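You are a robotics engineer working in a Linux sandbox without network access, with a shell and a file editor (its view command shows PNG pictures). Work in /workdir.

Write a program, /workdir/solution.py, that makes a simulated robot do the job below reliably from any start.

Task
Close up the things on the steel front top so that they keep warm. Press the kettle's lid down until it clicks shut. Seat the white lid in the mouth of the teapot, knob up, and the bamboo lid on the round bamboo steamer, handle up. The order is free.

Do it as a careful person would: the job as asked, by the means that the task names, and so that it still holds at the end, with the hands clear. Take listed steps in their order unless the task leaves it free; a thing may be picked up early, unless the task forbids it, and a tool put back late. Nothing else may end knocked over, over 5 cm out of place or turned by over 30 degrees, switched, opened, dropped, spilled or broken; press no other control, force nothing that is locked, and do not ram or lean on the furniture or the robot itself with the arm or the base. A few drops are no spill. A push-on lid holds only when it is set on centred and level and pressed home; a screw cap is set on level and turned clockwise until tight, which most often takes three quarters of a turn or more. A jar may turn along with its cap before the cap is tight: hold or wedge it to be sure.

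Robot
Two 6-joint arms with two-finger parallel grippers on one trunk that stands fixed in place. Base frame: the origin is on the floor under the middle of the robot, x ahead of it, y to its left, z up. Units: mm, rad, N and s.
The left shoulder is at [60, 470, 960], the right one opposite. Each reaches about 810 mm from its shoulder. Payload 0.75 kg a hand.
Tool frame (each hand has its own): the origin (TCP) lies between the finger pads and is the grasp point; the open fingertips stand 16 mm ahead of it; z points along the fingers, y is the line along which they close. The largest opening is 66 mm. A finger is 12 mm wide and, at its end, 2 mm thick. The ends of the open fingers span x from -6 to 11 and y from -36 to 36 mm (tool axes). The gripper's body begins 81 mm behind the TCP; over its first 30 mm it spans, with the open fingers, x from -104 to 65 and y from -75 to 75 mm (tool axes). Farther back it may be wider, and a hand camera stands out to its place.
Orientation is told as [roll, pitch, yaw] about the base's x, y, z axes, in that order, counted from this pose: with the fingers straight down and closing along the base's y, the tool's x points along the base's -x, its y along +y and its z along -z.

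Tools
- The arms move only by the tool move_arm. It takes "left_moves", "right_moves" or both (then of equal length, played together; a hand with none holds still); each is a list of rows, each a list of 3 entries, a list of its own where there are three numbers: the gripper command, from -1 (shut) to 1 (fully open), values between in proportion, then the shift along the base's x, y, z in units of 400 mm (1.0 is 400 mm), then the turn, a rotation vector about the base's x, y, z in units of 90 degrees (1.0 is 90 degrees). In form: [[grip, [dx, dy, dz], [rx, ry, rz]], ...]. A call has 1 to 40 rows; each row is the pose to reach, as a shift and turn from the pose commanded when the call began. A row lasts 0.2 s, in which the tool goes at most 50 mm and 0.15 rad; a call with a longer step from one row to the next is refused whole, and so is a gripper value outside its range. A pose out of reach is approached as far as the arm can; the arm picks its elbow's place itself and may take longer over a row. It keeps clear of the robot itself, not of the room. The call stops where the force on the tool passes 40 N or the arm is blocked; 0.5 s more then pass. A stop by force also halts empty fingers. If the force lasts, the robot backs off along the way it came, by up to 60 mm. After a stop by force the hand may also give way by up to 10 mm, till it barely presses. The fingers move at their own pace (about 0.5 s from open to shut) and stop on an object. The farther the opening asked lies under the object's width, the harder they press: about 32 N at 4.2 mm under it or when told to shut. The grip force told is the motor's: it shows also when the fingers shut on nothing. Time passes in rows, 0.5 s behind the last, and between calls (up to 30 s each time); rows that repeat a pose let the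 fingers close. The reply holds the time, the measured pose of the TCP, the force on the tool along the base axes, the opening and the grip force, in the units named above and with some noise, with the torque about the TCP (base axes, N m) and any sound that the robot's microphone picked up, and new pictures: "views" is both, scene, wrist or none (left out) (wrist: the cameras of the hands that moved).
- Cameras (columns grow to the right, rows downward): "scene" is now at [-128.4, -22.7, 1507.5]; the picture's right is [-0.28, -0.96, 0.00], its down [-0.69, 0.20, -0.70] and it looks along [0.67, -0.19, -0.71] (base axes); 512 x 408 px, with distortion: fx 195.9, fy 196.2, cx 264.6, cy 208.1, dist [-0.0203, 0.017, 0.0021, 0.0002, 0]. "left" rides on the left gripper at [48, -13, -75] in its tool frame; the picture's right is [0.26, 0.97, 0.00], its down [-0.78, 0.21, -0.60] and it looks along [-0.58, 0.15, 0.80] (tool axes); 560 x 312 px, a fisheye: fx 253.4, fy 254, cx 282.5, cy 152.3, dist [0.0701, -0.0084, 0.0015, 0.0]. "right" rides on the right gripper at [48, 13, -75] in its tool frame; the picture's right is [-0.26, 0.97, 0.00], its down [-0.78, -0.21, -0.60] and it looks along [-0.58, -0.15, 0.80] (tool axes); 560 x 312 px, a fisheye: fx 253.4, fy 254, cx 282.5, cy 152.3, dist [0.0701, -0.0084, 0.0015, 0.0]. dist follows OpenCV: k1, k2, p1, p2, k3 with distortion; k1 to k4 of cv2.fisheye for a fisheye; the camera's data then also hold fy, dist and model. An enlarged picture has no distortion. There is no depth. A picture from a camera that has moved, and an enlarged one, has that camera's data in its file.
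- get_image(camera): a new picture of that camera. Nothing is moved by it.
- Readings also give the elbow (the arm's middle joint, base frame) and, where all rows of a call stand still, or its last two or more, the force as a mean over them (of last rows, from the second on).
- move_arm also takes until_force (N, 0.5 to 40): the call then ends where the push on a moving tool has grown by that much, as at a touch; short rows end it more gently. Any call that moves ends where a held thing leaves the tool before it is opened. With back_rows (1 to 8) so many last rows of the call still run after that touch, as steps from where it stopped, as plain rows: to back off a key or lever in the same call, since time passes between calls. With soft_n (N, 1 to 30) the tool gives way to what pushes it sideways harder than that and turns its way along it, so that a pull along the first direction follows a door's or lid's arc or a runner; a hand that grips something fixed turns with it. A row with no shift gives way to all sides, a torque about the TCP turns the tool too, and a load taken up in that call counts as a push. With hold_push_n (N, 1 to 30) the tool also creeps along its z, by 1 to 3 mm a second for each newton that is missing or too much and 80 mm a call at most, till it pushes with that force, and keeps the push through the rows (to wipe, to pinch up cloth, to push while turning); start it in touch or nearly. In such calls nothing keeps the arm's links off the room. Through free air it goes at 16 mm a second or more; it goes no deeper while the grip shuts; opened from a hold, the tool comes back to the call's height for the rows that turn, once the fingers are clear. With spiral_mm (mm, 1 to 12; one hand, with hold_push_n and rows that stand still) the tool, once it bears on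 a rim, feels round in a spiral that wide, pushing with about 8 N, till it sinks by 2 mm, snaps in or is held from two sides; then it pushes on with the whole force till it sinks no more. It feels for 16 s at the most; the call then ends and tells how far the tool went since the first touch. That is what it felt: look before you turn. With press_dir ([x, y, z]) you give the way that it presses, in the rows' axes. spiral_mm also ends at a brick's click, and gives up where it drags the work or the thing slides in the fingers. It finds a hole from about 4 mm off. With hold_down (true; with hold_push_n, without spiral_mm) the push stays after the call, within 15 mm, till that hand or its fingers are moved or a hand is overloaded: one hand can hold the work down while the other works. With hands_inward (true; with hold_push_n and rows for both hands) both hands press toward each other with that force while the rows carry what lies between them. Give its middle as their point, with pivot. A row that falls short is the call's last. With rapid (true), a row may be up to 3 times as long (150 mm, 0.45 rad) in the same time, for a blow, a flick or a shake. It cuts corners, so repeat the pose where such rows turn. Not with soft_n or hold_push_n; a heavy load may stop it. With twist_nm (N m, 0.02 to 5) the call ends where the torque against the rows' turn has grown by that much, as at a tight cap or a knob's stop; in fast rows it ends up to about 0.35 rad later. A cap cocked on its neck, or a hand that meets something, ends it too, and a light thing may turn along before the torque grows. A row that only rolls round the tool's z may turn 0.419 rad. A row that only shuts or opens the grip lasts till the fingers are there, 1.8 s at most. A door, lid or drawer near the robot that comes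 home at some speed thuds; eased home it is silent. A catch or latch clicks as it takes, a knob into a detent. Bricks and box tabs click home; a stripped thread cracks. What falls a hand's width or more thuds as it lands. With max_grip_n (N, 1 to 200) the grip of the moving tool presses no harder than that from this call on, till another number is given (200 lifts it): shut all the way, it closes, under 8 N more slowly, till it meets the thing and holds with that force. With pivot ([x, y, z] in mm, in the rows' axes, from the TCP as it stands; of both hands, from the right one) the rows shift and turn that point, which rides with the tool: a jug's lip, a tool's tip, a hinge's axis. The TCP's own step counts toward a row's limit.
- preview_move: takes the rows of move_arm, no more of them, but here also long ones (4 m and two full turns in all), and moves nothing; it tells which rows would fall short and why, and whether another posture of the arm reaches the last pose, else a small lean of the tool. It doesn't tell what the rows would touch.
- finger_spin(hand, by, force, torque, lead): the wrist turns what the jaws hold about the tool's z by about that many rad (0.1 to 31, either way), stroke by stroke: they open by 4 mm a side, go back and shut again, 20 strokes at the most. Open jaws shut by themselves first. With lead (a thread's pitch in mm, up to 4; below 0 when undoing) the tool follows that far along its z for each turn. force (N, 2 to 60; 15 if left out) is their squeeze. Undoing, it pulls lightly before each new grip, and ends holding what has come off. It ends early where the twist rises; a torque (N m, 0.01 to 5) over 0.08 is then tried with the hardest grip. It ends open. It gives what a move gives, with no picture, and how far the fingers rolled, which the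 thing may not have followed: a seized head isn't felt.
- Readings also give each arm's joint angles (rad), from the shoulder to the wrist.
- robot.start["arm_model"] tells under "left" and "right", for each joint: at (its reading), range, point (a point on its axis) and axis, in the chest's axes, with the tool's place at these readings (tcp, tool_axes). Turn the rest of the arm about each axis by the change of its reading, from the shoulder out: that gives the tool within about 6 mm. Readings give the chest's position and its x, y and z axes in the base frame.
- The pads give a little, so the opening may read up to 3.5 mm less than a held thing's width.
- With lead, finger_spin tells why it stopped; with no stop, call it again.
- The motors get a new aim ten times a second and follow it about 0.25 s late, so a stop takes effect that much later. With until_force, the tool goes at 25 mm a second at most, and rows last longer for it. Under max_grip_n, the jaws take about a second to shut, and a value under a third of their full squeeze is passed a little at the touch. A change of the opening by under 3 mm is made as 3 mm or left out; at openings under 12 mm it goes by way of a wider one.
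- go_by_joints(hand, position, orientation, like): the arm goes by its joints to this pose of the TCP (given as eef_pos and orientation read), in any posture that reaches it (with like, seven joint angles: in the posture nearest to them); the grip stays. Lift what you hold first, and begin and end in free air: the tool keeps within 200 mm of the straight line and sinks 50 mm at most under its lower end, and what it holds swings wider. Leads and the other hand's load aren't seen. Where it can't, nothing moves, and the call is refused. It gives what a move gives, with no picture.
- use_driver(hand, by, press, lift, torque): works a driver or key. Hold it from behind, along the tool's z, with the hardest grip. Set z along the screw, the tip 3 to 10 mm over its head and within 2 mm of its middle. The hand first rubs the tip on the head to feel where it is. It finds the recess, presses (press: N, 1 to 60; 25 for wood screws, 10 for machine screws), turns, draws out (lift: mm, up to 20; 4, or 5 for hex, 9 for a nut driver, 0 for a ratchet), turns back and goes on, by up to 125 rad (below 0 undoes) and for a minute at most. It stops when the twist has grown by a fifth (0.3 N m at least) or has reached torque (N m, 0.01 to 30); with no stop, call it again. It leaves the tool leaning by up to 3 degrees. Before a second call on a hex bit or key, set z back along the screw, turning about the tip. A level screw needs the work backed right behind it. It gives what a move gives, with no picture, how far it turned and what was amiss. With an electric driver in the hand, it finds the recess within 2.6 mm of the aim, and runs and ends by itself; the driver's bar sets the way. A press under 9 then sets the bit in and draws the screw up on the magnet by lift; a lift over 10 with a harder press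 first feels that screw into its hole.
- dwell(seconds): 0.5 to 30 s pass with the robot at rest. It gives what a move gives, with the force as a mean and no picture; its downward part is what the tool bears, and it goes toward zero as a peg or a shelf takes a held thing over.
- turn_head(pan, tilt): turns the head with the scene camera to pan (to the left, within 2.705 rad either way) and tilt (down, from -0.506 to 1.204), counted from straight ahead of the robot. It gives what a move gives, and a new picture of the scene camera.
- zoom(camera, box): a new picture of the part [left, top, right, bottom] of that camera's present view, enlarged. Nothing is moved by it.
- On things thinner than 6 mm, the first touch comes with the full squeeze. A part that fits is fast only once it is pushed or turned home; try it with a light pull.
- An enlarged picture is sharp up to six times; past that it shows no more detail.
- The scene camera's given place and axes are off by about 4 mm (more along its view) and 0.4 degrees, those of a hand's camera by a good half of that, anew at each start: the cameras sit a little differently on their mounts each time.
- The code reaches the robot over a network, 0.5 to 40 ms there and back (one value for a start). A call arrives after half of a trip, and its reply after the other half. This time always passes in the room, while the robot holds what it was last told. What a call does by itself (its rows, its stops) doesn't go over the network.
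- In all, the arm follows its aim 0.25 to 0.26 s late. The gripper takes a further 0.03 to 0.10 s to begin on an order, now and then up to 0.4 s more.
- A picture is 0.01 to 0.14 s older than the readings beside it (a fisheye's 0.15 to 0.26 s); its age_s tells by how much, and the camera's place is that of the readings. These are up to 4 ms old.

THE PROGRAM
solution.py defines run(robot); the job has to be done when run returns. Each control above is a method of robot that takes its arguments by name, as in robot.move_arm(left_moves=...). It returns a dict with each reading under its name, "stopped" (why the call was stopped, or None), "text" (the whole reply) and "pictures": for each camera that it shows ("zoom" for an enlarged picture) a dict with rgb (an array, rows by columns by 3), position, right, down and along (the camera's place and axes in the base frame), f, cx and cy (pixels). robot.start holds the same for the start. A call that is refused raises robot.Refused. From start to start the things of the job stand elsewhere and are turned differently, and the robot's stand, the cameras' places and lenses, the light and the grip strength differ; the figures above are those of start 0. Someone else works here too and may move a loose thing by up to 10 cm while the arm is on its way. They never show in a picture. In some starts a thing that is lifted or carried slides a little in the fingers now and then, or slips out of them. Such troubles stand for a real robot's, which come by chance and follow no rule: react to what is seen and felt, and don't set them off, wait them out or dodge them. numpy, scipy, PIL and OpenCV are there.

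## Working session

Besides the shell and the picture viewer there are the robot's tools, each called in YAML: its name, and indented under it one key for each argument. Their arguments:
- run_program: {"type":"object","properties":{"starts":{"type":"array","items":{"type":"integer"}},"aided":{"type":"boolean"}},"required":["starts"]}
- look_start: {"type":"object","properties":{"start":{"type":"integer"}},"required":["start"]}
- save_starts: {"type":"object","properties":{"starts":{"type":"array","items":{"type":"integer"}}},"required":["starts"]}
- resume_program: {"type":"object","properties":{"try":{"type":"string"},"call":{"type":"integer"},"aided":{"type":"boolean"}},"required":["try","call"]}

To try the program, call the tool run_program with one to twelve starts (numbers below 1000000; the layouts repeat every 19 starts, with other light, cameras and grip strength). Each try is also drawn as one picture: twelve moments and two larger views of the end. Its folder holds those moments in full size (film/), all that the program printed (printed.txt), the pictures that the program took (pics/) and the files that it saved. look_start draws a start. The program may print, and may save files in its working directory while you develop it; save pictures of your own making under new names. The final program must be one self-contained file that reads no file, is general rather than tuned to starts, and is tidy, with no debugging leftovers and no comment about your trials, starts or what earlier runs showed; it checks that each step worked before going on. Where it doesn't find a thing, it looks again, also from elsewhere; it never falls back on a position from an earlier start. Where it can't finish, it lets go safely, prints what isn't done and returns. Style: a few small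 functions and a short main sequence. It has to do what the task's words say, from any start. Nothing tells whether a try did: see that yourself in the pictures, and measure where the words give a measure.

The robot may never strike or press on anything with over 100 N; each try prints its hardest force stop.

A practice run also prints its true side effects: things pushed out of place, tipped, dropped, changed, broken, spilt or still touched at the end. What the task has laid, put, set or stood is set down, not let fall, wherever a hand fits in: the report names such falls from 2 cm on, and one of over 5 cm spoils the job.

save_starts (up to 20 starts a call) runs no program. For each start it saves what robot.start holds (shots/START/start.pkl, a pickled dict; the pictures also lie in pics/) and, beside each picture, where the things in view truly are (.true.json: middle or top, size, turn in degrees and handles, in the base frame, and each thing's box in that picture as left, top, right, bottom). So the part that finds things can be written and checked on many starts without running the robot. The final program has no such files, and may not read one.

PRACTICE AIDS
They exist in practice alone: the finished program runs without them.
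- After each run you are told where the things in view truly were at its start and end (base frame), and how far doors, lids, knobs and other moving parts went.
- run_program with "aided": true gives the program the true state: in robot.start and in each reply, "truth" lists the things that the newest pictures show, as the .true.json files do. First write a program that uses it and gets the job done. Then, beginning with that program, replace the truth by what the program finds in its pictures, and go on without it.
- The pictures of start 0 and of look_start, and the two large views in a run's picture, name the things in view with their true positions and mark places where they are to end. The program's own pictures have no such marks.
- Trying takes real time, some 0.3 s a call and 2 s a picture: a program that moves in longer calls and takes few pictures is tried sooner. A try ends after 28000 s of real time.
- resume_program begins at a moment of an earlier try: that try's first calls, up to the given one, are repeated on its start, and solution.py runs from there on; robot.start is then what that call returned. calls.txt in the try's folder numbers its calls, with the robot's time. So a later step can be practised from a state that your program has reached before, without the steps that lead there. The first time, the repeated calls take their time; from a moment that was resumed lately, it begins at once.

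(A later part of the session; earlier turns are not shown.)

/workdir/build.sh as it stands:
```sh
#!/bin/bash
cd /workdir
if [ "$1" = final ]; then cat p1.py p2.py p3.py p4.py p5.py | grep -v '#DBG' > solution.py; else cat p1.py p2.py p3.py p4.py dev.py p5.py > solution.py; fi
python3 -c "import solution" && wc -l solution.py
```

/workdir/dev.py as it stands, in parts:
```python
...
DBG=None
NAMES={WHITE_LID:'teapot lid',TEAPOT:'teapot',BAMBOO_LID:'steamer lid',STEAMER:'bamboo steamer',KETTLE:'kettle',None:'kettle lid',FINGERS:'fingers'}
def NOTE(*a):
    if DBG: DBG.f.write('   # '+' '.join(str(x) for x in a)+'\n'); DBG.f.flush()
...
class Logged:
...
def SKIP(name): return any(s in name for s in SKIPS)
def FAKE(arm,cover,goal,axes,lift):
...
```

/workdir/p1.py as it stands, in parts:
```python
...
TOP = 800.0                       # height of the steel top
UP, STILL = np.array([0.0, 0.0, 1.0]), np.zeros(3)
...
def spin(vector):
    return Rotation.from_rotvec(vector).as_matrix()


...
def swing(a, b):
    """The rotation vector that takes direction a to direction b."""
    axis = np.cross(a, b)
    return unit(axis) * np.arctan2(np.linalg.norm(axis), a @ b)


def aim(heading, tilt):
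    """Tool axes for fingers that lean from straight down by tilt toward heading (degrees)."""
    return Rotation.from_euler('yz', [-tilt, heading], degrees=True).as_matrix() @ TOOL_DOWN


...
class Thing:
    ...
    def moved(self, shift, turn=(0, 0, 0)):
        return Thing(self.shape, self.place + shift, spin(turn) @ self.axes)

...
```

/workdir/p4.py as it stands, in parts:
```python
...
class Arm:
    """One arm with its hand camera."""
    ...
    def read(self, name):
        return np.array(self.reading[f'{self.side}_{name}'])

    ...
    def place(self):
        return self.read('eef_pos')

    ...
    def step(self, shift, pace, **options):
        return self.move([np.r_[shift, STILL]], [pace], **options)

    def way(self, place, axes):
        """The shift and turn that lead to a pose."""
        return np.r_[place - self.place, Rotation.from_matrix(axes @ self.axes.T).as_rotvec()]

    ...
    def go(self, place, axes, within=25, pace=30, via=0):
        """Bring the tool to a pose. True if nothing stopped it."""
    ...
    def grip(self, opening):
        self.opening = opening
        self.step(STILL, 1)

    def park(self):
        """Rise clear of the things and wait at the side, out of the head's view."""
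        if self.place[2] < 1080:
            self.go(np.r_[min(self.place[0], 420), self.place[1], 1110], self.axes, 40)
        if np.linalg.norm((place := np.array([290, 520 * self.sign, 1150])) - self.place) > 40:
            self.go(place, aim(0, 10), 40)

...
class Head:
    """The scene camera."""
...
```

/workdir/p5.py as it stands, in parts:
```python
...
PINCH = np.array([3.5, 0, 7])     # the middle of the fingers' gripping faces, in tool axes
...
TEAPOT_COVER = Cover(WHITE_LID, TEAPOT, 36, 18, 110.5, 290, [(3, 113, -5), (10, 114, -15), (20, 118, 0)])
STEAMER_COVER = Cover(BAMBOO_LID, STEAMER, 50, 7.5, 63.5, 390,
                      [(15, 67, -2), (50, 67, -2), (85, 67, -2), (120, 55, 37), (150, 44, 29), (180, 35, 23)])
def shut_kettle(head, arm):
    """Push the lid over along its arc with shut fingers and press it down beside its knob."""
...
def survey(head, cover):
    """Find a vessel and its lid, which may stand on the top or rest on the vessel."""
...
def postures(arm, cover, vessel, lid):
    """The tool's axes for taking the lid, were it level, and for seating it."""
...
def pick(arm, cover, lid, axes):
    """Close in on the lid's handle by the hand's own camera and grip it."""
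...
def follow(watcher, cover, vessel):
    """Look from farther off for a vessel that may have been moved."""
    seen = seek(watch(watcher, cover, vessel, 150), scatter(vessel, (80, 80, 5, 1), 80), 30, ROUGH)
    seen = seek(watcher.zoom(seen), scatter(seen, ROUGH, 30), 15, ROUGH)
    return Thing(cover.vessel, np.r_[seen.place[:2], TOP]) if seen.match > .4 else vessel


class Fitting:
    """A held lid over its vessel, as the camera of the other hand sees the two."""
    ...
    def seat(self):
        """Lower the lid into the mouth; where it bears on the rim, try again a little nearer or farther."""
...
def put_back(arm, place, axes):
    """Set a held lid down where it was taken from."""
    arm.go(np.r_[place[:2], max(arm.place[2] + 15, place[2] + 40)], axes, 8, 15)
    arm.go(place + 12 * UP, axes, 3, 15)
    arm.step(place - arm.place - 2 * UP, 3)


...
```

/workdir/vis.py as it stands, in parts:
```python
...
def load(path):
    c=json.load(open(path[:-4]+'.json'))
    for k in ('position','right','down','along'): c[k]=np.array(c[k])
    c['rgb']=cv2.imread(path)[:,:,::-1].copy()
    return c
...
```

```bash
cd /workdir && cat p5.py dev.py
```

```text
# ---------------------------------------------------------------- the job

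PINCH = np.array([3.5, 0, 7])     # the middle of the fingers' gripping faces, in tool axes
FINGERTIP = np.array([5, 0, 15])
HINGE = np.array([0, -62, 199])   # of the kettle's lid, in the kettle's frame


@dataclass
class Cover:
    """A lid with its vessel; heights count from the foot of each."""
    lid: Shape
    vessel: Shape
    handle: float                 # height of the knob or strap
    width: float                  # what the grip reads on it
    seat: float                   # height of the seated lid in the vessel
    standoff: float               # distance of the watching camera
    perches: list                 # how a fallen lid can rest on or against the vessel: radius, height, outward tilt


TEAPOT_COVER = Cover(WHITE_LID, TEAPOT, 36, 18, 110.5, 290, [(3, 113, -5), (10, 114, -15), (20, 118, 0)])
STEAMER_COVER = Cover(BAMBOO_LID, STEAMER, 50, 7.5, 63.5, 390,
                      [(15, 67, -2), (50, 67, -2), (85, 67, -2), (120, 55, 37), (150, 44, 29), (180, 35, 23)])


def shut_kettle(head, arm):
    """Push the lid over along its arc with shut fingers and press it down beside its knob."""
    for _ in head.glances():
        if (kettle := head.find(KETTLE, .3)).match > .25:
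            break
    else:
        return False
    near = -np.sign(kettle.axes[0, 0])
    axes = aim(bearing(-near * kettle.axes[:, 0]), 35)
    arc = [kettle.at(*(HINGE + [30 * near, 80 * np.cos(angle), 80 * np.sin(angle)])) - axes @ FINGERTIP
           for angle in np.radians([115, 80, 50, 25])]
    arm.opening = 0
    if not (arm.go(arc[0] + [-60, 0, 80], axes) and arm.go(arc[0], axes, 6, 20)):
        return False
    if np.linalg.norm(head.inspect([kettle]).place - kettle.place) > 12:
        return False
    if arm.move([np.r_[place - arc[0], STILL] for place in arc[1:]], [12, 12, 12]):
        arm.step(-55 * UP, 4, until_force=14)
    arm.hop([-30, 0, 80])
    return arm.clicked


def survey(head, cover):
    """Find a vessel and its lid, which may stand on the top or rest on the vessel."""
    outward = [np.array([np.cos(angle), np.sin(angle), 0]) for angle in np.radians(range(0, 360, 20))]
    for _ in head.glances():
        vessel, lid = head.find(cover.vessel, .5), head.find(cover.lid, .65)
        if lid.match < .65:
            perches = [Thing(cover.lid, vessel.place + r * out + z * UP, spin(np.cross(UP, out) * np.radians(tilt)))
                       for r, z, tilt in cover.perches for out in outward]
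            lid = best([lid, head.inspect([head.inspect(perches, .3 * cover.lid.radius, LOOSE)], 8, NEAR)])
        if vessel.match > .3 and lid.match > .48:
            return vessel, lid
    return None, None


def postures(arm, cover, vessel, lid):
    """The tool's axes for taking the lid, were it level, and for seating it."""
    if cover.lid.wires:
        level = spin(swing(lid.axes[:, 2], UP)) @ lid.axes
        return aim((bearing(level[:, 0]) + 55) % 180 - 55, 20), aim(bearing(vessel.place - arm.shoulder), 20)
    hover = vessel.at(0, 0, vessel.shape.height + 70) - arm.shoulder
    tilt = next((t for t in range(30, 55) if np.linalg.norm(hover - 200 * aim(-15, t)[:, 2]) < 555), 55)
    return aim(-15, tilt), aim(-15, tilt)


def pick(arm, cover, lid, axes):
    """Close in on the lid's handle by the hand's own camera and grip it."""
    def station(back, up):
        return lid.at(0, 0, cover.handle + up) - axes @ (PINCH + back * np.array([-.3, 0, .95]))

    arm.opening = 66
    arm.go(np.r_[station(90, 0)[:2], 1040], axes)
    for back, up, slack in [(90, 0, ROUGH), (15, 18, NEAR)] + [(0, 12, NEAR)] * 3:
        if not arm.go(station(back, up), axes, 10 if back else 3, 20):
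            return False
        lid = seek(arm.view(), scatter(lid, slack, slack[0] * 2), slack[0] * 1.5, slack, wires=True)
        if lid.match < .4:
            return False
        arm.opening, miss = 45, station(0, 12) - arm.place
        NOTE('miss', miss)  #DBG
        if not back and np.linalg.norm(np.cross(miss, lid.axes[:, 2])) < 2.5:
            break
    arm.step(lid.axes[:, 2] * (lid.axes[:, 2] @ miss - 11), 4)
    NOTE('miss', station(0, 0) - arm.place)  #DBG
    arm.grip(0)
    return abs(arm.read('grip_width') - cover.width) < 4


def watch(watcher, cover, vessel, extra=0):
    """Take a picture from where the vessel's rim shows clear of the fingers."""
    rim = vessel.at(0, 0, vessel.shape.height)
    axes = aim(bearing(rim - watcher.shoulder), 43)
    camera = rim - axes @ unit(np.array([-.34, .13 * watcher.sign, .93])) * (cover.standoff + extra)
    watcher.opening = 66
    watcher.go(camera + axes @ (-48, 13 * watcher.sign, 75), axes)
    return watcher.view()


def follow(watcher, cover, vessel):
    """Look from farther off for a vessel that may have been moved."""
    seen = seek(watch(watcher, cover, vessel, 150), scatter(vessel, (80, 80, 5, 1), 80), 30, ROUGH)
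    seen = seek(watcher.zoom(seen), scatter(seen, ROUGH, 30), 15, ROUGH)
    return Thing(cover.vessel, np.r_[seen.place[:2], TOP]) if seen.match > .4 else vessel


class Fitting:
    """A held lid over its vessel, as the camera of the other hand sees the two."""

    def __init__(self, arm, watcher, cover, vessel):
        self.arm, self.watcher, self.cover = arm, watcher, cover
        lid = Thing(cover.lid, arm.place + arm.axes @ PINCH - cover.handle * UP)
        seen = seek(watch(watcher, cover, vessel), scatter(vessel, ROUGH, 8), 30, ROUGH, behind=[lid])
        self.lid = lid.moved(seen.place - vessel.place)
        self.vessel = seek(watcher.zoom(seen), scatter(seen, ROUGH, 30), 15, ROUGH, behind=[self.lid])

    @property
    def offset(self):
        """The lid's place, counted from its seat."""
        return self.vessel.local(self.lid.place) - self.cover.seat * UP

    @property
    def lean(self):
        return swing(self.vessel.axes[:, 2], self.lid.axes[:, 2])

    @property
    def seated(self):
        return self.offset[2] < 2.2 and np.linalg.norm(self.lean) < .04 and np.hypot(*self.offset[:2]) < 7

    def sight(self):
        """Fit both in a new picture. True if it bears them out."""
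        view = self.watcher.zoom(self.vessel)
        for slack, count in ((NEAR, 12), (LOOSE, 60)):
            lid = seek(view, scatter(self.lid, slack, count), slack[0] * 1.3, slack, behind=[self.vessel])
            if lid.match > .55:
                break
        self.lid, self.vessel = lid, seek(view, [self.vessel], 5, FIRM, behind=[lid])
        NOTE('off', self.offset, 'lean', np.degrees(self.lean), TRUE(self.cover))  #DBG
        return min(self.lid.match, self.vessel.match) > .4

    def centre(self, goal):
        """Bring the lid level to an offset from its seat."""
        for _ in range(7):
            miss, turn = goal - self.offset, -self.lean * (np.linalg.norm(self.lean) > .025)
            if np.hypot(*miss[:2]) < 1.8 and abs(miss[2]) < 6 and np.linalg.norm(turn) < .04:
                return True
            before, sweep = self.arm.place, np.cross(turn, self.cover.handle * UP)
            moved = self.arm.hop(self.vessel.axes @ miss + sweep, turn, 8)
            self.lid = self.lid.moved(self.arm.place - before - sweep, turn)
            if not (moved and self.arm.holding and self.sight()):
                break
        return False

    def lower(self):
        before = self.arm.place
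        moved = self.arm.step(-(self.offset[2] + 4) * UP, 3)
        self.lid = self.lid.moved(self.arm.place - before)
        return moved and self.arm.holding and self.sight()

    def release(self):
        """Press the lid home, let go, and see that it stays seated."""
        self.arm.move([np.zeros(6)] * 5, [1] * 5, hold_push_n=12, press_dir=[0, 0, -1])
        self.arm.grip(40)
        self.arm.hop(25 * UP - 25 * self.arm.axes[:, 2], pace=10)
        return self.sight() and self.seated

    def seat(self):
        """Lower the lid into the mouth; where it bears on the rim, try again a little nearer or farther."""
        if self.vessel.match < .5 or not self.sight():
            return False
        clear = (self.vessel.shape.height - self.cover.seat + 9) * UP
        ahead = unit(self.vessel.local(self.watcher.wide.eye) * [1, 1, 0])
        for bias in (0, 0, 2.5, -2.5):
            if not (self.centre(clear + bias * ahead) and self.lower()):
                return False
            if self.seated:
                return self.release()
        return False


def put_back(arm, place, axes):
    """Set a held lid down where it was taken from."""
    arm.go(np.r_[place[:2], max(arm.place[2] + 15, place[2] + 40)], axes, 8, 15)
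    arm.go(place + 12 * UP, axes, 3, 15)
    arm.step(place - arm.place - 2 * UP, 3)


def put_on(head, arm, watcher, cover):
    """Take the lid with one hand and seat it under the eye of the other."""
    vessel, lid = survey(head, cover)
    if lid is None:
        return False
    level, axes = postures(arm, cover, vessel, lid)
    if not pick(arm, cover, lid, spin(swing(UP, lid.axes[:, 2])) @ level):
        arm.grip(45)
        return False
    taken, done = (arm.place, arm.axes), False
    above = (vessel.shape.height + cover.handle + 28) * UP - axes @ PINCH
    for _ in range(3):
        lift = arm.way(np.r_[arm.place[:2], TOP + above[2]], level)
        if FAKE(arm, cover, vessel.place + above, axes, lift): return False  #DBG
        if not (arm.go(vessel.place + above, axes, 15, 20, lift) and arm.holding):
            break
        done = Fitting(arm, watcher, cover, vessel).seat()
        if not arm.holding:
            break
        vessel, level = follow(watcher, cover, vessel), axes
    watcher.park()
    if arm.holding:
        put_back(arm, *taken)
        arm.grip(45)
    return done


def run(robot):
    robot = Logged(robot)  #DBG
    head, left, right = Head(robot), Arm(robot, 'left'), Arm(robot, 'right')
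    jobs = {"the kettle's lid": lambda: shut_kettle(head, left),
            "the teapot's lid": lambda: put_on(head, left, right, TEAPOT_COVER),
            "the steamer's lid": lambda: put_on(head, right, left, STEAMER_COVER)}
    for name, job in jobs.items():
        if SKIP(name): continue  #DBG
        for _ in range(10):
            left.park()
            right.park()
            done = job()
            NOTE('RESULT', name, done)  #DBG
            print(name, done)  #DBG
            if done:
                break
        else:
            print('Not done:', name)
    left.park()
    right.park()
import pickle, json, time
np.set_printoptions(precision=1,suppress=True,linewidth=160)
DBG=None
NAMES={WHITE_LID:'teapot lid',TEAPOT:'teapot',BAMBOO_LID:'steamer lid',STEAMER:'bamboo steamer',KETTLE:'kettle',None:'kettle lid',FINGERS:'fingers'}
def NOTE(*a):
    if DBG: DBG.f.write('   # '+' '.join(str(x) for x in a)+'\n'); DBG.f.flush()
def desc(t): return f"{t.place} lean {t.axes[:2,2]*57.3} m{t.match:.2f}"
def SHOW(view,guess,found,parts):
    if not DBG: return
    n=view.picture.get('n',0); name=NAMES.get(found.shape,'?')
    NOTE(f'c{n:03d}',name,desc(found),'off guess',found.place-guess.place)
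    DBG.fits.append((n,name,view.eye,guess.place,guess.axes,found.place,found.axes,found.match,{k:([(NAMES[t.shape],t.place,t.axes) for t in v] if k=='behind' else v) for k,v in parts.items()}))
    pickle.dump(DBG.fits,open('fits.pkl','wb'))
def TRUE(cover):
    if not DBG or NAMES[cover.lid] not in DBG.truth or NAMES[cover.vessel] not in DBG.truth: return ''
    a,b=DBG.truth[NAMES[cover.lid]],DBG.truth[NAMES[cover.vessel]]
    return f"TRUE {np.array(a['centre'])-b['centre']-([0,-4,70] if cover.lid is WHITE_LID else [0,0,53])} tilt {a['tilt']}"
class Logged:
    def __init__(s,robot):
        global DBG
        s.r=robot; s.start=robot.start; s.Refused=robot.Refused; s.n=0; s.log=[]; s.fits=[]; s.truth={t['name']:t for t in robot.start.get('truth',[])}; s.f=open('moves.txt','w'); s.lf=open('log.pkl','wb'); DBG=s
    def __getattr__(s,name):
        def call(**k):
            r=getattr(s.r,name)(**k); s.n+=1; line=f'{s.n} {name[:4]} '
            for t in r.get('truth',[]) or []:
                o=s.truth.get(t['name'],{}); s.truth[t['name']]=t
                if t['name'] in NAMES.values() and (o.get('centre'),o.get('tilt'))!=(t['centre'],t.get('tilt')): line+=f"[{t['name']} {[int(c) for c in t['centre']]}/{t.get('tilt',t.get('now'))}] "
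            pickle.dump((s.n,name,k,{a:b for a,b in r.items() if a!='pictures'}),s.lf); s.lf.flush()
            for c,p in (r.get('pictures') or {}).items():
                p['n']=s.n; cv2.imwrite(f'c{s.n:03d}.png',p['rgb'][:,:,::-1],[cv2.IMWRITE_PNG_COMPRESSION,1]); json.dump({a:(np.array(b).tolist()) for a,b in p.items() if a!='rgb'},open(f'c{s.n:03d}.json','w'))
            extra=[l[:110] for l in r['text'].split('\n') if not l.startswith(('left_','right_','time_s','chest','head','left joints','right joints','stops so far'))]
            for h in ('left','right'):
                if h+'_moves' in k:
                    row=k[h+'_moves'][-1]
                    line+=f"{h[0].upper()} n{len(k[h+'_moves'])} d{np.array(row[1])*400} -> {np.array(r[h+'_eef_pos'])} {np.degrees(r[h+'_orientation']).round().astype(int)} F{np.array(r[h+'_contact_force']).round().astype(int)} w{r[h+'_grip_width']} "
            line+=' '.join(f'{a}={b}' if a!='camera' else b for a,b in k.items() if not a.endswith('moves') and a!='box')+f" {extra if (name=='move_arm' and extra) else [e for e in extra if 'heard' in e] or ''}"
            s.f.write(' '.join(line.split())+'\n'); s.f.flush()
            return r
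        return call


DROPS={}
SKIPS=()
def SKIP(name): return any(s in name for s in SKIPS)
def FAKE(arm,cover,goal,axes,lift):
    todo=DROPS.get(NAMES[cover.lid])
    if not todo: return False
    back,side,down=todo.pop(0); u=unit((arm.place-goal)*[1,1,0]) if np.hypot(*(arm.place-goal)[:2])>3 else np.array([0,-1.,0])
    arm.go(goal+back*u+side*np.cross(UP,u),axes,15,20,lift)
    if not arm.holding: todo.insert(0,(back,side,down)); return True
    if down: arm.hop(-down*UP)
    NOTE('FAKE DROP',back,side,down); arm.grip(45); return True
```

```bash
cd /workdir && export OMP_NUM_THREADS=1 && ls shots | head -30 && ls shots/0 shots/0/pics 2>/dev/null | head -20; cat sh.sh br.sh why.py v.py; ls runs | tail -30
```

```text
0
1
10
11
12
13
14
15
16
17
18
2
3
4
5
6
7
8
9
shots/0:
pics
start.pkl

shots/0/pics:
000_left.json
000_left.png
000_left.true.json
000_right.json
000_right.png
000_right.true.json
000_scene.json
000_scene.png
000_scene.true.json
#!/bin/bash
# sh.sh run from to : lines of calls from..to
awk -v a=$2 -v b=$3 '/^[0-9]/{n=$1} n>=a && n<=b' runs/$1/moves.txt | grep -v ' zoom scene$' | cut -c1-${4:-210}
#!/bin/bash
# brief: only offs, results, stops, truth moves of vessels
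grep -E "# off|RESULT|stopped|# miss" runs/$1/moves.txt | cut -c1-${2:-150}
import sys,re,glob
for run in sorted(sum([glob.glob(f'runs/{a}*') for a in sys.argv[1:]],[])):
    L=open(run+'/moves.txt').read().split('\n')
    for i,l in enumerate(L):
        if 'RESULT' in l and 'False' in l:
            print('==',run,l.strip())
            prev=[x for x in L[max(0,i-9):i] if not re.search(r' zoom (left|right|scene)$|get_ (left|right)$|turned',x)]
            for x in prev[-5:]: print('     ',x.strip()[:190])
from lib import *
# v.py cols run:n ...
ims=[]
for a in sys.argv[2:]:
    run,ns=a.split(':')
    for n in ns.split(','): ims.append(show(run,abs(int(n)),int(n)>0))
tile(ims,int(sys.argv[1]))
008_start3
009_start2
010_start2
011_start10
011_start3
011_start4
011_start8
012_start0
012_start10
012_start3
012_start4
012_start6
012_start8
013_start1
013_start2
014_start1
014_start5
014_start9
015_start0
015_start10
015_start11
015_start12
015_start13
015_start14
015_start15
015_start16
015_start17
015_start18
015_start6
015_start7
```

```bash
cd /workdir && cat lib.py ws.py | head -150
```

```text
import json,pickle,sys,cv2,numpy as np
[exec(open(f'/workdir/{f}.py').read(),globals()) for f in ('p1','p2','p3','p4','dev','p5')]
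np.set_printoptions(precision=1,suppress=True,linewidth=170)
def pic(f):
    p=json.load(open(f[:-4]+'.json')); p['rgb']=cv2.imread(f)[:,:,::-1].copy(); return p
def V(f): return View(pic(f))
def bright(im):
    g=np.percentile(im,98); return (255*np.clip(im/g,0,1)**0.7).astype(np.uint8)
def canvas(v): return bright(v.picture['rgb'][:,:,::-1].copy())
def draw(im,v,t,col=(0,255,0),**parts):
    P,_=t.outline(v.eye,max(4/v.scale(t.place),1),**parts)
    for p in v.project(P): 
        if abs(p).max()<5000: cv2.circle(im,(int(p[0]*16),int(p[1]*16)),12,col,-1,cv2.LINE_AA,4)
    return im
def LOG(run):
    f=open(f'/workdir/runs/{run}/log.pkl','rb'); out={}
    while True:
        try: x=pickle.load(f)
        except EOFError: return out
        for n,name,k,r in (x if isinstance(x,list) else [x]): out[n]=(name,k,r)
def tool(log,n,side):
    while side+'_eef_pos' not in log[n][2]: n-=1
    r=log[n][2]; return np.array(r[side+'_eef_pos']),Rotation.from_euler('xyz',r[side+'_orientation']).as_matrix()@TOOL_DOWN
def truth(log,n,name):
    while True:
        for t in log[n][2].get('truth') or []:
            if t['name']==name: return t
        n-=1
def tile(ims,cols,out='/workdir/m.png'):
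    W=max(i.shape[1] for i in ims); rows=[]
    for r in range(0,len(ims),cols):
        H=max(i.shape[0] for i in ims[r:r+cols]); M=np.zeros((H,W*cols,3),np.uint8)
        for k,i in enumerate(ims[r:r+cols]): M[:i.shape[0],k*W:k*W+i.shape[1]]=i
        rows.append(M)
    cv2.imwrite(out,np.vstack(rows))
SH={v:k for k,v in NAMES.items()}
def FITS(run): return pickle.load(open(f'/workdir/runs/{run}/fits.pkl','rb'))
def RV(run,n):
    v=V(f'/workdir/runs/{run}/c{n:03d}.png')
    for f in FITS(run):
        if f[0]==n: v.eye=f[2]
    return v
def show(run,n,dots=True):
    v=RV(run,n); im=canvas(v)
    for f in FITS(run):
        if f[0]==n and dots:
            parts={k:([Thing(SH[a],b,c) for a,b,c in x] if k=='behind' else x) for k,x in f[8].items()}
            draw(im,v,Thing(SH[f[1]],f[5],f[6]),(0,255,0) if 'lid' in f[1] else (0,0,255),**parts)
    cv2.putText(im,f'{run} {n}',(3,12),0,.45,(0,255,255),1); return im
from lib import *
# list watcher pictures
for run in sys.argv[1:]:
    L=LOG(run); out=[]
    for f in FITS(run):
        if f[1] in('teapot','bamboo steamer') and L[f[0]][1].get('camera')!='scene': out.append(f"{f[0]}{'w' if L[f[0]][0]=='get_image' else ''}{f[1][0]}")
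    print(run,' '.join(out))
```

```bash
cd /workdir && export OMP_NUM_THREADS=1 && cat > t1.py <<'E'
from lib import *
for s in range(19):
    T={t['name']:t for t in json.load(open(f'shots/{s}/pics/000_scene.true.json'))} if isinstance(json.load(open(f'shots/{s}/pics/000_scene.true.json')),list) else None
    if T is None:
        d=json.load(open(f'shots/{s}/pics/000_scene.true.json')); print(d.keys()); break
    if s==0: print(list(T))
    g=lambda n: np.array(T[n]['centre'])[:2].round() if n in T else None
    pot=np.r_[g('teapot')+[0,-4],800]
    hover=pot+[0,0,119+70]-np.array([60,470,960])
    tilt = next((t for t in range(30, 55) if np.linalg.norm(hover - 200 * aim(-15, t)[:, 2]) < 555), 55)
    print(s,'pot',g('teapot'),'wl',g('teapot lid'),'kettle',g('kettle'),'st',g('bamboo steamer'),'bl',g('steamer lid'),'tilt',tilt, int(np.linalg.norm(hover - 200 * aim(-15, max(tilt,45))[:, 2])))
E
python3 t1.py
```

```text
dict_keys(['time_s', 'things'])
```

View /workdir/start0/pics/000_scene.png

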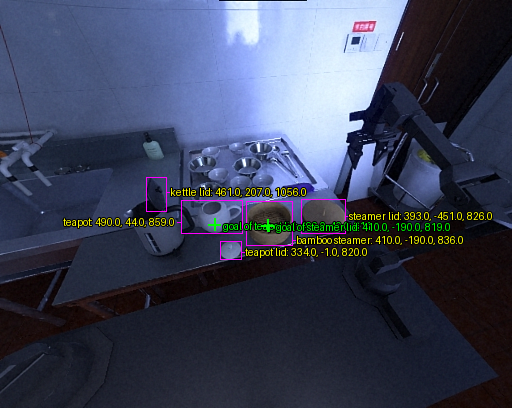

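```bash
cd /workdir && export OMP_NUM_THREADS=1 && cat > t1.py <<'E'
from lib import *
for s in range(19):
    T={t['name']:t for t in json.load(open(f'shots/{s}/pics/000_scene.true.json'))['things']}
    if s==0: print(list(T))
    g=lambda n: np.array(T[n]['centre'])[:2].round() if n in T else None
    pot=np.r_[g('teapot')+[0,-4],800]
    hover=pot+[0,0,119+70]-np.array([60,470,960])
    tilt = next((t for t in range(30, 55) if np.linalg.norm(hover - 200 * aim(-15, t)[:, 2]) < 555), 55)
    print(s,'pot',g('teapot'),'wl',g('teapot lid'),'kettle',g('kettle lid'),'st',g('bamboo steamer'),'bl',g('steamer lid'),'tilt',tilt, int(np.linalg.norm(hover - 200 * aim(-15, max(tilt,45))[:, 2])))
E
python3 t1.py
```

```text
['kettle lid', 'teapot lid', 'teapot', 'steamer lid', 'bamboo steamer']
0 pot [490.  44.] wl [334.  -1.] kettle [461. 207.] st [ 410. -190.] bl [ 393. -451.] tilt 33 519
1 pot [590.  94.] wl [445.  73.] kettle [561. 257.] st [ 510. -140.] bl [ 500. -401.] tilt 44 549
2 pot [540.  94.] wl [420. 150.] kettle [511. 257.] st [ 460. -140.] bl [ 427. -399.] tilt 32 514
3 pot [590.  94.] wl [437.  65.] kettle [561. 257.] st [ 509. -163.] bl [ 541. -428.] tilt 44 549
4 pot [540.  93.] wl [404.  66.] kettle [511. 257.] st [ 529. -188.] bl [ 422. -459.] tilt 32 515
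5 pot [540.  44.] wl [389.  -9.] kettle [511. 207.] st [ 460. -190.] bl [ 459. -414.] tilt 43 549
6 pot [590. 144.] wl [452.  95.] kettle [561. 307.] st [510. -90.] bl [ 495. -344.] tilt 34 519
7 pot [540.  94.] wl [412.  66.] kettle [511. 257.] st [ 460. -140.] bl [ 475. -449.] tilt 32 514
8 pot [490. 144.] wl [331.  98.] kettle [461. 307.] st [410. -90.] bl [ 416. -394.] tilt 30 448
9 pot [490. 144.] wl [337. 148.] kettle [461. 307.] st [410. -90.] bl [ 437. -321.] tilt 30 448
10 pot [590.  44.] wl [470. 100.] kettle [561. 207.] st [ 510. -190.] bl [ 494. -458.] tilt 55 555
11 pot [540.  94.] wl [395.  70.] kettle [511. 257.] st [ 460. -140.] bl [ 423. -398.] tilt 32 514
12 pot [540.  94.] wl [420. 150.] kettle [511. 257.] st [ 444. -179.] bl [ 500. -415.] tilt 32 514
13 pot [540. 144.] wl [420. 200.] kettle [511. 307.] st [ 427. -112.] bl [ 452. -380.] tilt 30 482
14 pot [490. 144.] wl [355. 156.] kettle [461. 307.] st [ 396. -136.] bl [ 445. -369.] tilt 30 448
15 pot [490. 144.] wl [351. 110.] kettle [461. 307.] st [410. -90.] bl [ 439. -340.] tilt 30 448
16 pot [540.  94.] wl [400.  98.] kettle [511. 257.] st [ 460. -140.] bl [ 497. -445.] tilt 32 514
17 pot [540.  94.] wl [420. 150.] kettle [511. 257.] st [ 460. -140.] bl [ 437. -385.] tilt 32 514
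18 pot [490. 144.] wl [349. 132.] kettle [461. 307.] st [410. -90.] bl [ 452. -348.] tilt 30 448
```

```bash
cd /workdir && mkdir -p old/v3 && cp p?.py dev.py old/v3/ && python3 - <<'E'
s=open('p5.py').read()
s=s.replace("range(30, 55) if","range(45, 55) if")
s=s.replace("TOP]) if seen.match > .4 else vessel","TOP]) if seen.match > .33 else vessel")
s=s.replace("return min(self.lid.match, self.vessel.match) > .4","return self.lid.match > .4 and self.vessel.match > .3")
s=s.replace("if self.vessel.match < .5 or","if self.vessel.match < .35 or")
a=s.index("def put_back"); 
s=s[:a]+'''def put_back(arm, place, axes):
    """Set a held lid down where it was taken from."""
    arm.go(np.r_[place[:2], max(arm.place[2] + 15, place[2] + 40)], axes, 8, 15)
    arm.go(place + 12 * UP, axes, 3, 15)
    arm.step(place - arm.place - 2 * UP, 3)
    arm.grip(45)


def carry(arm, watcher, cover, vessel, level, axes):
    """Lift the held lid level, bring it over its vessel and seat it."""
    above = (vessel.shape.height + cover.handle + 28) * UP - axes @ PINCH
    vessel = WRONG(cover, vessel)  #DBG
    for _ in range(3):
        lift = arm.way(np.r_[arm.place[:2], TOP + above[2]], level)
        if FAKE(arm, cover, vessel.place + above, axes, lift): return False  #DBG
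        if not (arm.go(vessel.place + above, axes, 15, 20, lift) and arm.holding):
            return False
        done = Fitting(arm, watcher, cover, vessel).seat()
        if not arm.holding:
            return done
        vessel, level = follow(watcher, cover, vessel), axes
    return False


def put_on(head, arm, watcher, cover):
    """Take the lid with one hand and seat it under the eye of the other."""
    vessel, lid = survey(head, cover)
    if lid is None:
        return False
    level, axes = postures(arm, cover, vessel, lid)
    if not pick(arm, cover, lid, spin(swing(UP, lid.axes[:, 2])) @ level):
        arm.grip(45)
        return False
    taken = arm.place, arm.axes
    try:
        return carry(arm, watcher, cover, vessel, level, axes)
    finally:
        watcher.park()
        if arm.holding:
            put_back(arm, *taken)


def attempt(robot, job, arms):
    """Try a job once, and leave both hands parked."""
    try:
        done = job()
        NOTE('RESULT', done)  #DBG
        print(done)  #DBG
        return done
    except robot.Refused as refusal:
        print('Refused:', refusal)
        return False
    finally:
        for arm in arms:
            arm.park()


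def run(robot):
    robot = Logged(robot)  #DBG
    head, left, right = Head(robot), Arm(robot, 'left'), Arm(robot, 'right')
    jobs = {"the kettle's lid": lambda: shut_kettle(head, left),
            "the teapot's lid": lambda: put_on(head, left, right, TEAPOT_COVER),
            "the steamer's lid": lambda: put_on(head, right, left, STEAMER_COVER)}
    left.park()
    right.park()
    for name, job in jobs.items():
        if SKIP(name): continue  #DBG
        if not any(attempt(robot, job, (left, right)) for _ in range(10)):
            print('Not done:', name)
'''
open('p5.py','w').write(s)
d=open('dev.py').read()
d=d.replace("DROPS={}","DROPS={}\nWRONGS={}\ndef WRONG(cover,vessel):\n    todo=WRONGS.get(NAMES[cover.vessel])\n    return vessel.moved(np.r_[todo.pop(0),0]) if todo else vessel")
open('dev.py','w').write(d)
E
sed -i "s/^WRONGS={}/WRONGS={'teapot':[(-70,-60)],'bamboo steamer':[(50,-80)]}/" dev.py; ./build.sh; grep -l . runs/01[0-5]*/moves.txt | while read f; do echo $f $(grep -o '\[teapot \[[^]]*\]' $f | uniq | tr '\n' ' ') $(grep -o '\[bamboo steamer \[[^]]*\]' $f | uniq| tr '\n' ' '); done | cut -c1-250
```

```text
719 solution.py
runs/010_start2/moves.txt [teapot [540, 93, 860] [teapot [540, 93, 859] [bamboo steamer [463, -143, 836]
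runs/011_start10/moves.txt [bamboo steamer [511, -192, 836] [bamboo steamer [512, -192, 836]
runs/011_start3/moves.txt
runs/011_start4/moves.txt [teapot [540, 93, 860] [teapot [540, 93, 859] [bamboo steamer [530, -188, 836] [bamboo steamer [532, -187, 836] [bamboo steamer [536, -191, 836]
runs/011_start8/moves.txt [bamboo steamer [411, -91, 836] [bamboo steamer [412, -91, 836]
runs/012_start0/moves.txt [teapot [490, 43, 859] [teapot [491, 42, 860] [teapot [491, 42, 859] [bamboo steamer [412, -190, 836] [bamboo steamer [413, -190, 836] [bamboo steamer [413, -189, 836] [bamboo steamer [413, -190, 836] [bamboo steamer [415, -
runs/012_start10/moves.txt [bamboo steamer [511, -190, 836] [bamboo steamer [513, -189, 836] [bamboo steamer [513, -190, 836] [bamboo steamer [514, -190, 836] [bamboo steamer [514, -191, 836]
runs/012_start3/moves.txt [teapot [590, 93, 860] [teapot [590, 93, 859]
runs/012_start4/moves.txt [teapot [597, 35, 859] [bamboo steamer [529, -187, 836]
runs/012_start6/moves.txt [teapot [591, 143, 860] [teapot [591, 143, 859] [bamboo steamer [509, -89, 836]
runs/012_start8/moves.txt [teapot [490, 143, 859] [bamboo steamer [411, -90, 836]
runs/013_start1/moves.txt [bamboo steamer [510, -138, 836]
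runs/013_start2/moves.txt [teapot [541, 92, 859] [teapot [542, 92, 859] [bamboo steamer [460, -139, 836] [bamboo steamer [461, -138, 836] [bamboo steamer [462, -137, 836]
runs/014_start1/moves.txt [teapot [590, 94, 860] [teapot [590, 94, 859] [teapot [591, 94, 859] [teapot [591, 93, 859] [bamboo steamer [510, -139, 836] [bamboo steamer [510, -138, 836] [bamboo steamer [511, -137, 836] [bamboo steamer [510, -137, 836]
runs/014_start5/moves.txt [bamboo steamer [460, -189, 836] [bamboo steamer [460, -185, 836] [bamboo steamer [461, -185, 836] [bamboo steamer [462, -186, 836]
runs/014_start9/moves.txt [teapot [489, 143, 859] [teapot [490, 143, 859] [teapot [494, 143, 859] [teapot [498, 142, 859] [teapot [500, 142, 859] [teapot [502, 143, 859] [teapot [503, 143, 859] [teapot [507, 142, 859] [teapot [510, 144, 859] [teapot 
runs/015_start0/moves.txt [teapot [490, 43, 859] [teapot [490, 44, 859] [bamboo steamer [411, -189, 836]
runs/015_start10/moves.txt [teapot [590, 43, 859] [teapot [591, 43, 859] [bamboo steamer [511, -189, 836] [bamboo steamer [512, -191, 836]
runs/015_start11/moves.txt [teapot [541, 93, 860] [teapot [540, 93, 859] [bamboo steamer [461, -140, 836]
runs/015_start12/moves.txt [teapot [540, 93, 859] [bamboo steamer [444, -178, 836] [bamboo steamer [445, -177, 836] [bamboo steamer [447, -180, 836]
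runs/015_start13/moves.txt [teapot [541, 143, 860] [teapot [540, 143, 859] [bamboo steamer [428, -111, 836]
runs/015_start14/moves.txt [teapot [491, 143, 860] [teapot [491, 143, 859] [bamboo steamer [397, -135, 836] [bamboo steamer [395, -132, 836]
runs/015_start15/moves.txt [teapot [490, 143, 859] [bamboo steamer [411, -89, 836]
runs/015_start16/moves.txt [teapot [540, 92, 859] [bamboo steamer [461, -139, 836] [bamboo steamer [463, -142, 836]
runs/015_start17/moves.txt [teapot [541, 93, 860] [teapot [541, 93, 859] [bamboo steamer [461, -140, 836]
runs/015_start18/moves.txt [teapot [490, 143, 859] [bamboo steamer [411, -89, 836] [bamboo steamer [409, -87, 836]
runs/015_start6/moves.txt [teapot [591, 143, 860] [teapot [590, 142, 859] [bamboo steamer [509, -88, 836]
runs/015_start7/moves.txt [teapot [540, 93, 859] [bamboo steamer [460, -139, 836] [bamboo steamer [459, -138, 836] [bamboo steamer [460, -137, 836] [bamboo steamer [463, -139, 836] [bamboo steamer [463, -140, 836]
```

```bash
cd /workdir && grep -n -E "\[teapot \[|RESULT" runs/012_start4/moves.txt | cut -c1-220 | head; for r in runs/015_*; do echo $r $(grep -n -E -o "^[0-9]+ [a-z_]+ .*\[(teapot lid|steamer lid) \[[^]]*\]" $r/moves.txt | head -3 | cut -c1-90 | tr '\n' '|'); done | cut -c1-330
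```

```text
23:   # RESULT kettle True
56:   # RESULT teapot False
57:32 move [teapot [597, 35, 859]/0] L n17 d[ 0. 0. 204.] -> [ 420.3 73.5 1107.6] [ -2 -34 -13] F[ 9 -11 9] w0.0
78:   # RESULT teapot False
100:   # RESULT teapot False
137:   # RESULT steamer False
174:   # RESULT steamer False
212:   # RESULT steamer False
runs/015_start0 40:24 move [teapot lid [497, 33, 949]|41:25 move [teapot lid [496, 33, 948]|50:29 move [teapot lid [492, 42, 960]|
runs/015_start10 25:16 move [teapot lid [440, 49, 820]|52:32 move [teapot lid [440, 47, 820]|53:33 move [teapot lid [594, 42, 942]|
runs/015_start11 30:19 move [teapot lid [400, 17, 820]|59:37 move [teapot lid [400, 16, 820]|60:38 move [teapot lid [543, 84, 945]|
runs/015_start12 40:24 move [teapot lid [544, 86, 951]|41:25 move [teapot lid [544, 85, 978]|42:26 move [teapot lid [543, 85, 977]|
runs/015_start13 39:23 move [teapot lid [419, 198, 820]|40:24 move [teapot lid [547, 139, 955]|41:25 move [teapot lid [546, 138, 953]|
runs/015_start14 29:18 move [teapot lid [389, 237, 820]|56:34 move [teapot lid [389, 238, 820]|57:35 move [teapot lid [491, 147, 959]|
runs/015_start15 25:16 move [teapot lid [357, 181, 820]|53:33 move [teapot lid [486, 130, 961]|54:34 move [teapot lid [486, 130, 959]|
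runs/015_start16 39:23 move [teapot lid [400, 97, 820]|40:24 move [teapot lid [534, 92, 942]|41:25 move [teapot lid [536, 91, 980]|
runs/015_start17 40:24 move [teapot lid [536, 76, 957]|41:25 move [teapot lid [536, 77, 985]|42:26 move [teapot lid [536, 76, 983]|
runs/015_start18 25:16 move [teapot lid [368, 219, 820]|52:32 move [teapot lid [369, 219, 820]|53:33 move [teapot lid [501, 137, 957]|
runs/015_start6 25:16 move [teapot lid [446, 167, 820]|52:32 move [teapot lid [446, 168, 820]|53:33 move [teapot lid [593, 140, 943]|
runs/015_start7 40:24 move [teapot lid [533, 72, 956]|41:25 move [teapot lid [533, 73, 988]|42:26 move [teapot lid [532, 73, 986]|
```

run_program:
  starts: [8,9,2,4]
  aided: true

```text
start 8: the program ran to its end; ended at 246 s after 91 calls; force stops 0; side effects: none; picture: runs/016_start8/film.png
truly, at the start (base frame, mm): kettle lid middle [461.0, 307.0, 1056.0], turned to 81.8 degrees (shut 0.0, open 82.0); teapot lid middle [331.0, 98.0, 820.0], turned 79.0 degrees; teapot middle [490.0, 144.0, 859.0], turned -90.0 degrees; steamer lid middle [416.0, -394.0, 826.0], turned 52.0 degrees; bamboo steamer middle [410.0, -90.0, 836.0], turned -90.0 degrees; kettle middle [460.0, 329.0, 898.0], turned -90.0 degrees; kettle switch middle [363.0, 305.0, 822.0], turned to 0.0 degrees (shut 0.0, open 14.0)
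truly, at the end (base frame, mm): kettle lid middle [461.0, 357.0, 999.0], turned to -0.0 degrees (shut 0.0, open 82.0); teapot lid middle [492.0, 139.0, 929.0], turned 80.0 degrees; teapot middle [490.0, 143.0, 859.0], turned -90.0 degrees; steamer lid middle [414.0, -92.0, 889.0], turned 42.0 degrees; bamboo steamer middle [411.0, -90.0, 836.0], turned -90.0 degrees; kettle middle [460.0, 329.0, 898.0], turned -90.0 degrees; kettle switch middle [364.0, 305.0, 822.0], turned to 0.0 degrees (shut 0.0, open 14.0)
truly, parts that move: kettle lid turns from 0 (shut) to 82 (open) degrees: 81.8 at the start, -0 to 81.8 on the way, -0 at the end; kettle switch turns from 0 (shut) to 14 (open) degrees: 0 at the start, 0 to 0 on the way, 0 at the end
True
True
True

start 9: the program ran to its end; ended at 232 s after 86 calls; force stops 0; side effects: none; picture: runs/016_start9/film.png
truly, at the start (base frame, mm): kettle lid middle [461.0, 307.0, 1056.0], turned to 81.8 degrees (shut 0.0, open 82.0); teapot lid middle [337.0, 148.0, 820.0], turned 121.0 degrees; teapot middle [490.0, 144.0, 859.0], turned -90.0 degrees; steamer lid middle [437.0, -321.0, 826.0], turned 83.0 degrees; bamboo steamer middle [410.0, -90.0, 836.0], turned -90.0 degrees; kettle switch middle [363.0, 305.0, 822.0], turned to 0.0 degrees (shut 0.0, open 14.0); kettle middle [460.0, 329.0, 898.0], turned -90.0 degrees
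truly, at the end (base frame, mm): kettle lid middle [461.0, 357.0, 999.0], turned to -0.0 degrees (shut 0.0, open 82.0); teapot lid middle [490.0, 138.0, 929.0], turned 120.0 degrees; teapot middle [490.0, 143.0, 859.0], turned -90.0 degrees; steamer lid middle [410.0, -86.0, 889.0], turned 50.0 degrees; bamboo steamer middle [410.0, -88.0, 836.0], turned -90.0 degrees; kettle middle [460.0, 329.0, 898.0], turned -90.0 degrees; kettle switch middle [363.0, 305.0, 822.0], turned to 0.0 degrees (shut 0.0, open 14.0)
truly, parts that move: kettle lid turns from 0 (shut) to 82 (open) degrees: 81.8 at the start, -0 to 81.8 on the way, -0 at the end; kettle switch turns from 0 (shut) to 14 (open) degrees: 0 at the start, 0 to 0 on the way, 0 at the end
True
True
True

start 2: the program ran to its end; ended at 241 s after 87 calls; force stops 0; side effects: none; picture: runs/016_start2/film.png
truly, at the start (base frame, mm): kettle lid middle [511.0, 257.0, 1056.0], turned to 81.8 degrees (shut 0.0, open 82.0); teapot lid middle [420.0, 150.0, 820.0], turned -90.0 degrees; teapot middle [540.0, 94.0, 859.0], turned -90.0 degrees; steamer lid middle [427.0, -399.0, 826.0], turned 85.0 degrees; bamboo steamer middle [460.0, -140.0, 836.0], turned -90.0 degrees
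truly, at the end (base frame, mm): kettle lid middle [511.0, 307.0, 999.0], turned to -0.0 degrees (shut 0.0, open 82.0); teapot lid middle [543.0, 87.0, 929.0], turned -89.0 degrees; teapot middle [541.0, 93.0, 859.0], turned -89.0 degrees; steamer lid middle [460.0, -138.0, 889.0], turned 36.0 degrees; bamboo steamer middle [460.0, -140.0, 836.0], turned -90.0 degrees; kettle middle [510.0, 279.0, 898.0], turned -90.0 degrees; kettle switch middle [414.0, 255.0, 822.0], turned to 0.0 degrees (shut 0.0, open 14.0)
truly, parts that move: kettle lid turns from 0 (shut) to 82 (open) degrees: 81.8 at the start, -0 to 81.8 on the way, -0 at the end; kettle switch turns from 0 (shut) to 14 (open) degrees: 0 at the start, 0 to 0 on the way, 0 at the end
True
True
True

start 4: the program ran to its end; ended at 235 s after 85 calls; force stops 0; side effects: none; picture: runs/016_start4/film.png
truly, at the start (base frame, mm): kettle lid middle [511.0, 257.0, 1056.0], turned to 81.8 degrees (shut 0.0, open 82.0); teapot lid middle [404.0, 66.0, 820.0], turned 76.0 degrees; teapot middle [540.0, 93.0, 859.0], turned -90.0 degrees; steamer lid middle [422.0, -459.0, 826.0], turned -179.0 degrees; bamboo steamer middle [529.0, -188.0, 836.0], turned -9.0 degrees
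truly, at the end (base frame, mm): kettle lid middle [511.0, 306.0, 999.0], turned to -0.0 degrees (shut 0.0, open 82.0); teapot lid middle [540.0, 87.0, 929.0], turned 79.0 degrees; teapot middle [540.0, 93.0, 859.0], turned -90.0 degrees; steamer lid middle [533.0, -192.0, 889.0], turned -152.0 degrees; bamboo steamer middle [531.0, -189.0, 836.0], turned -9.0 degrees; kettle middle [510.0, 278.0, 898.0], turned -90.0 degrees; kettle switch middle [414.0, 254.0, 822.0], turned to 0.0 degrees (shut 0.0, open 14.0)
truly, parts that move: kettle lid turns from 0 (shut) to 82 (open) degrees: 81.8 at the start, -0 to 81.8 on the way, -0 at the end; kettle switch turns from 0 (shut) to 14 (open) degrees: 0 at the start, 0 to 0 on the way, 0 at the end
True
True
True
```

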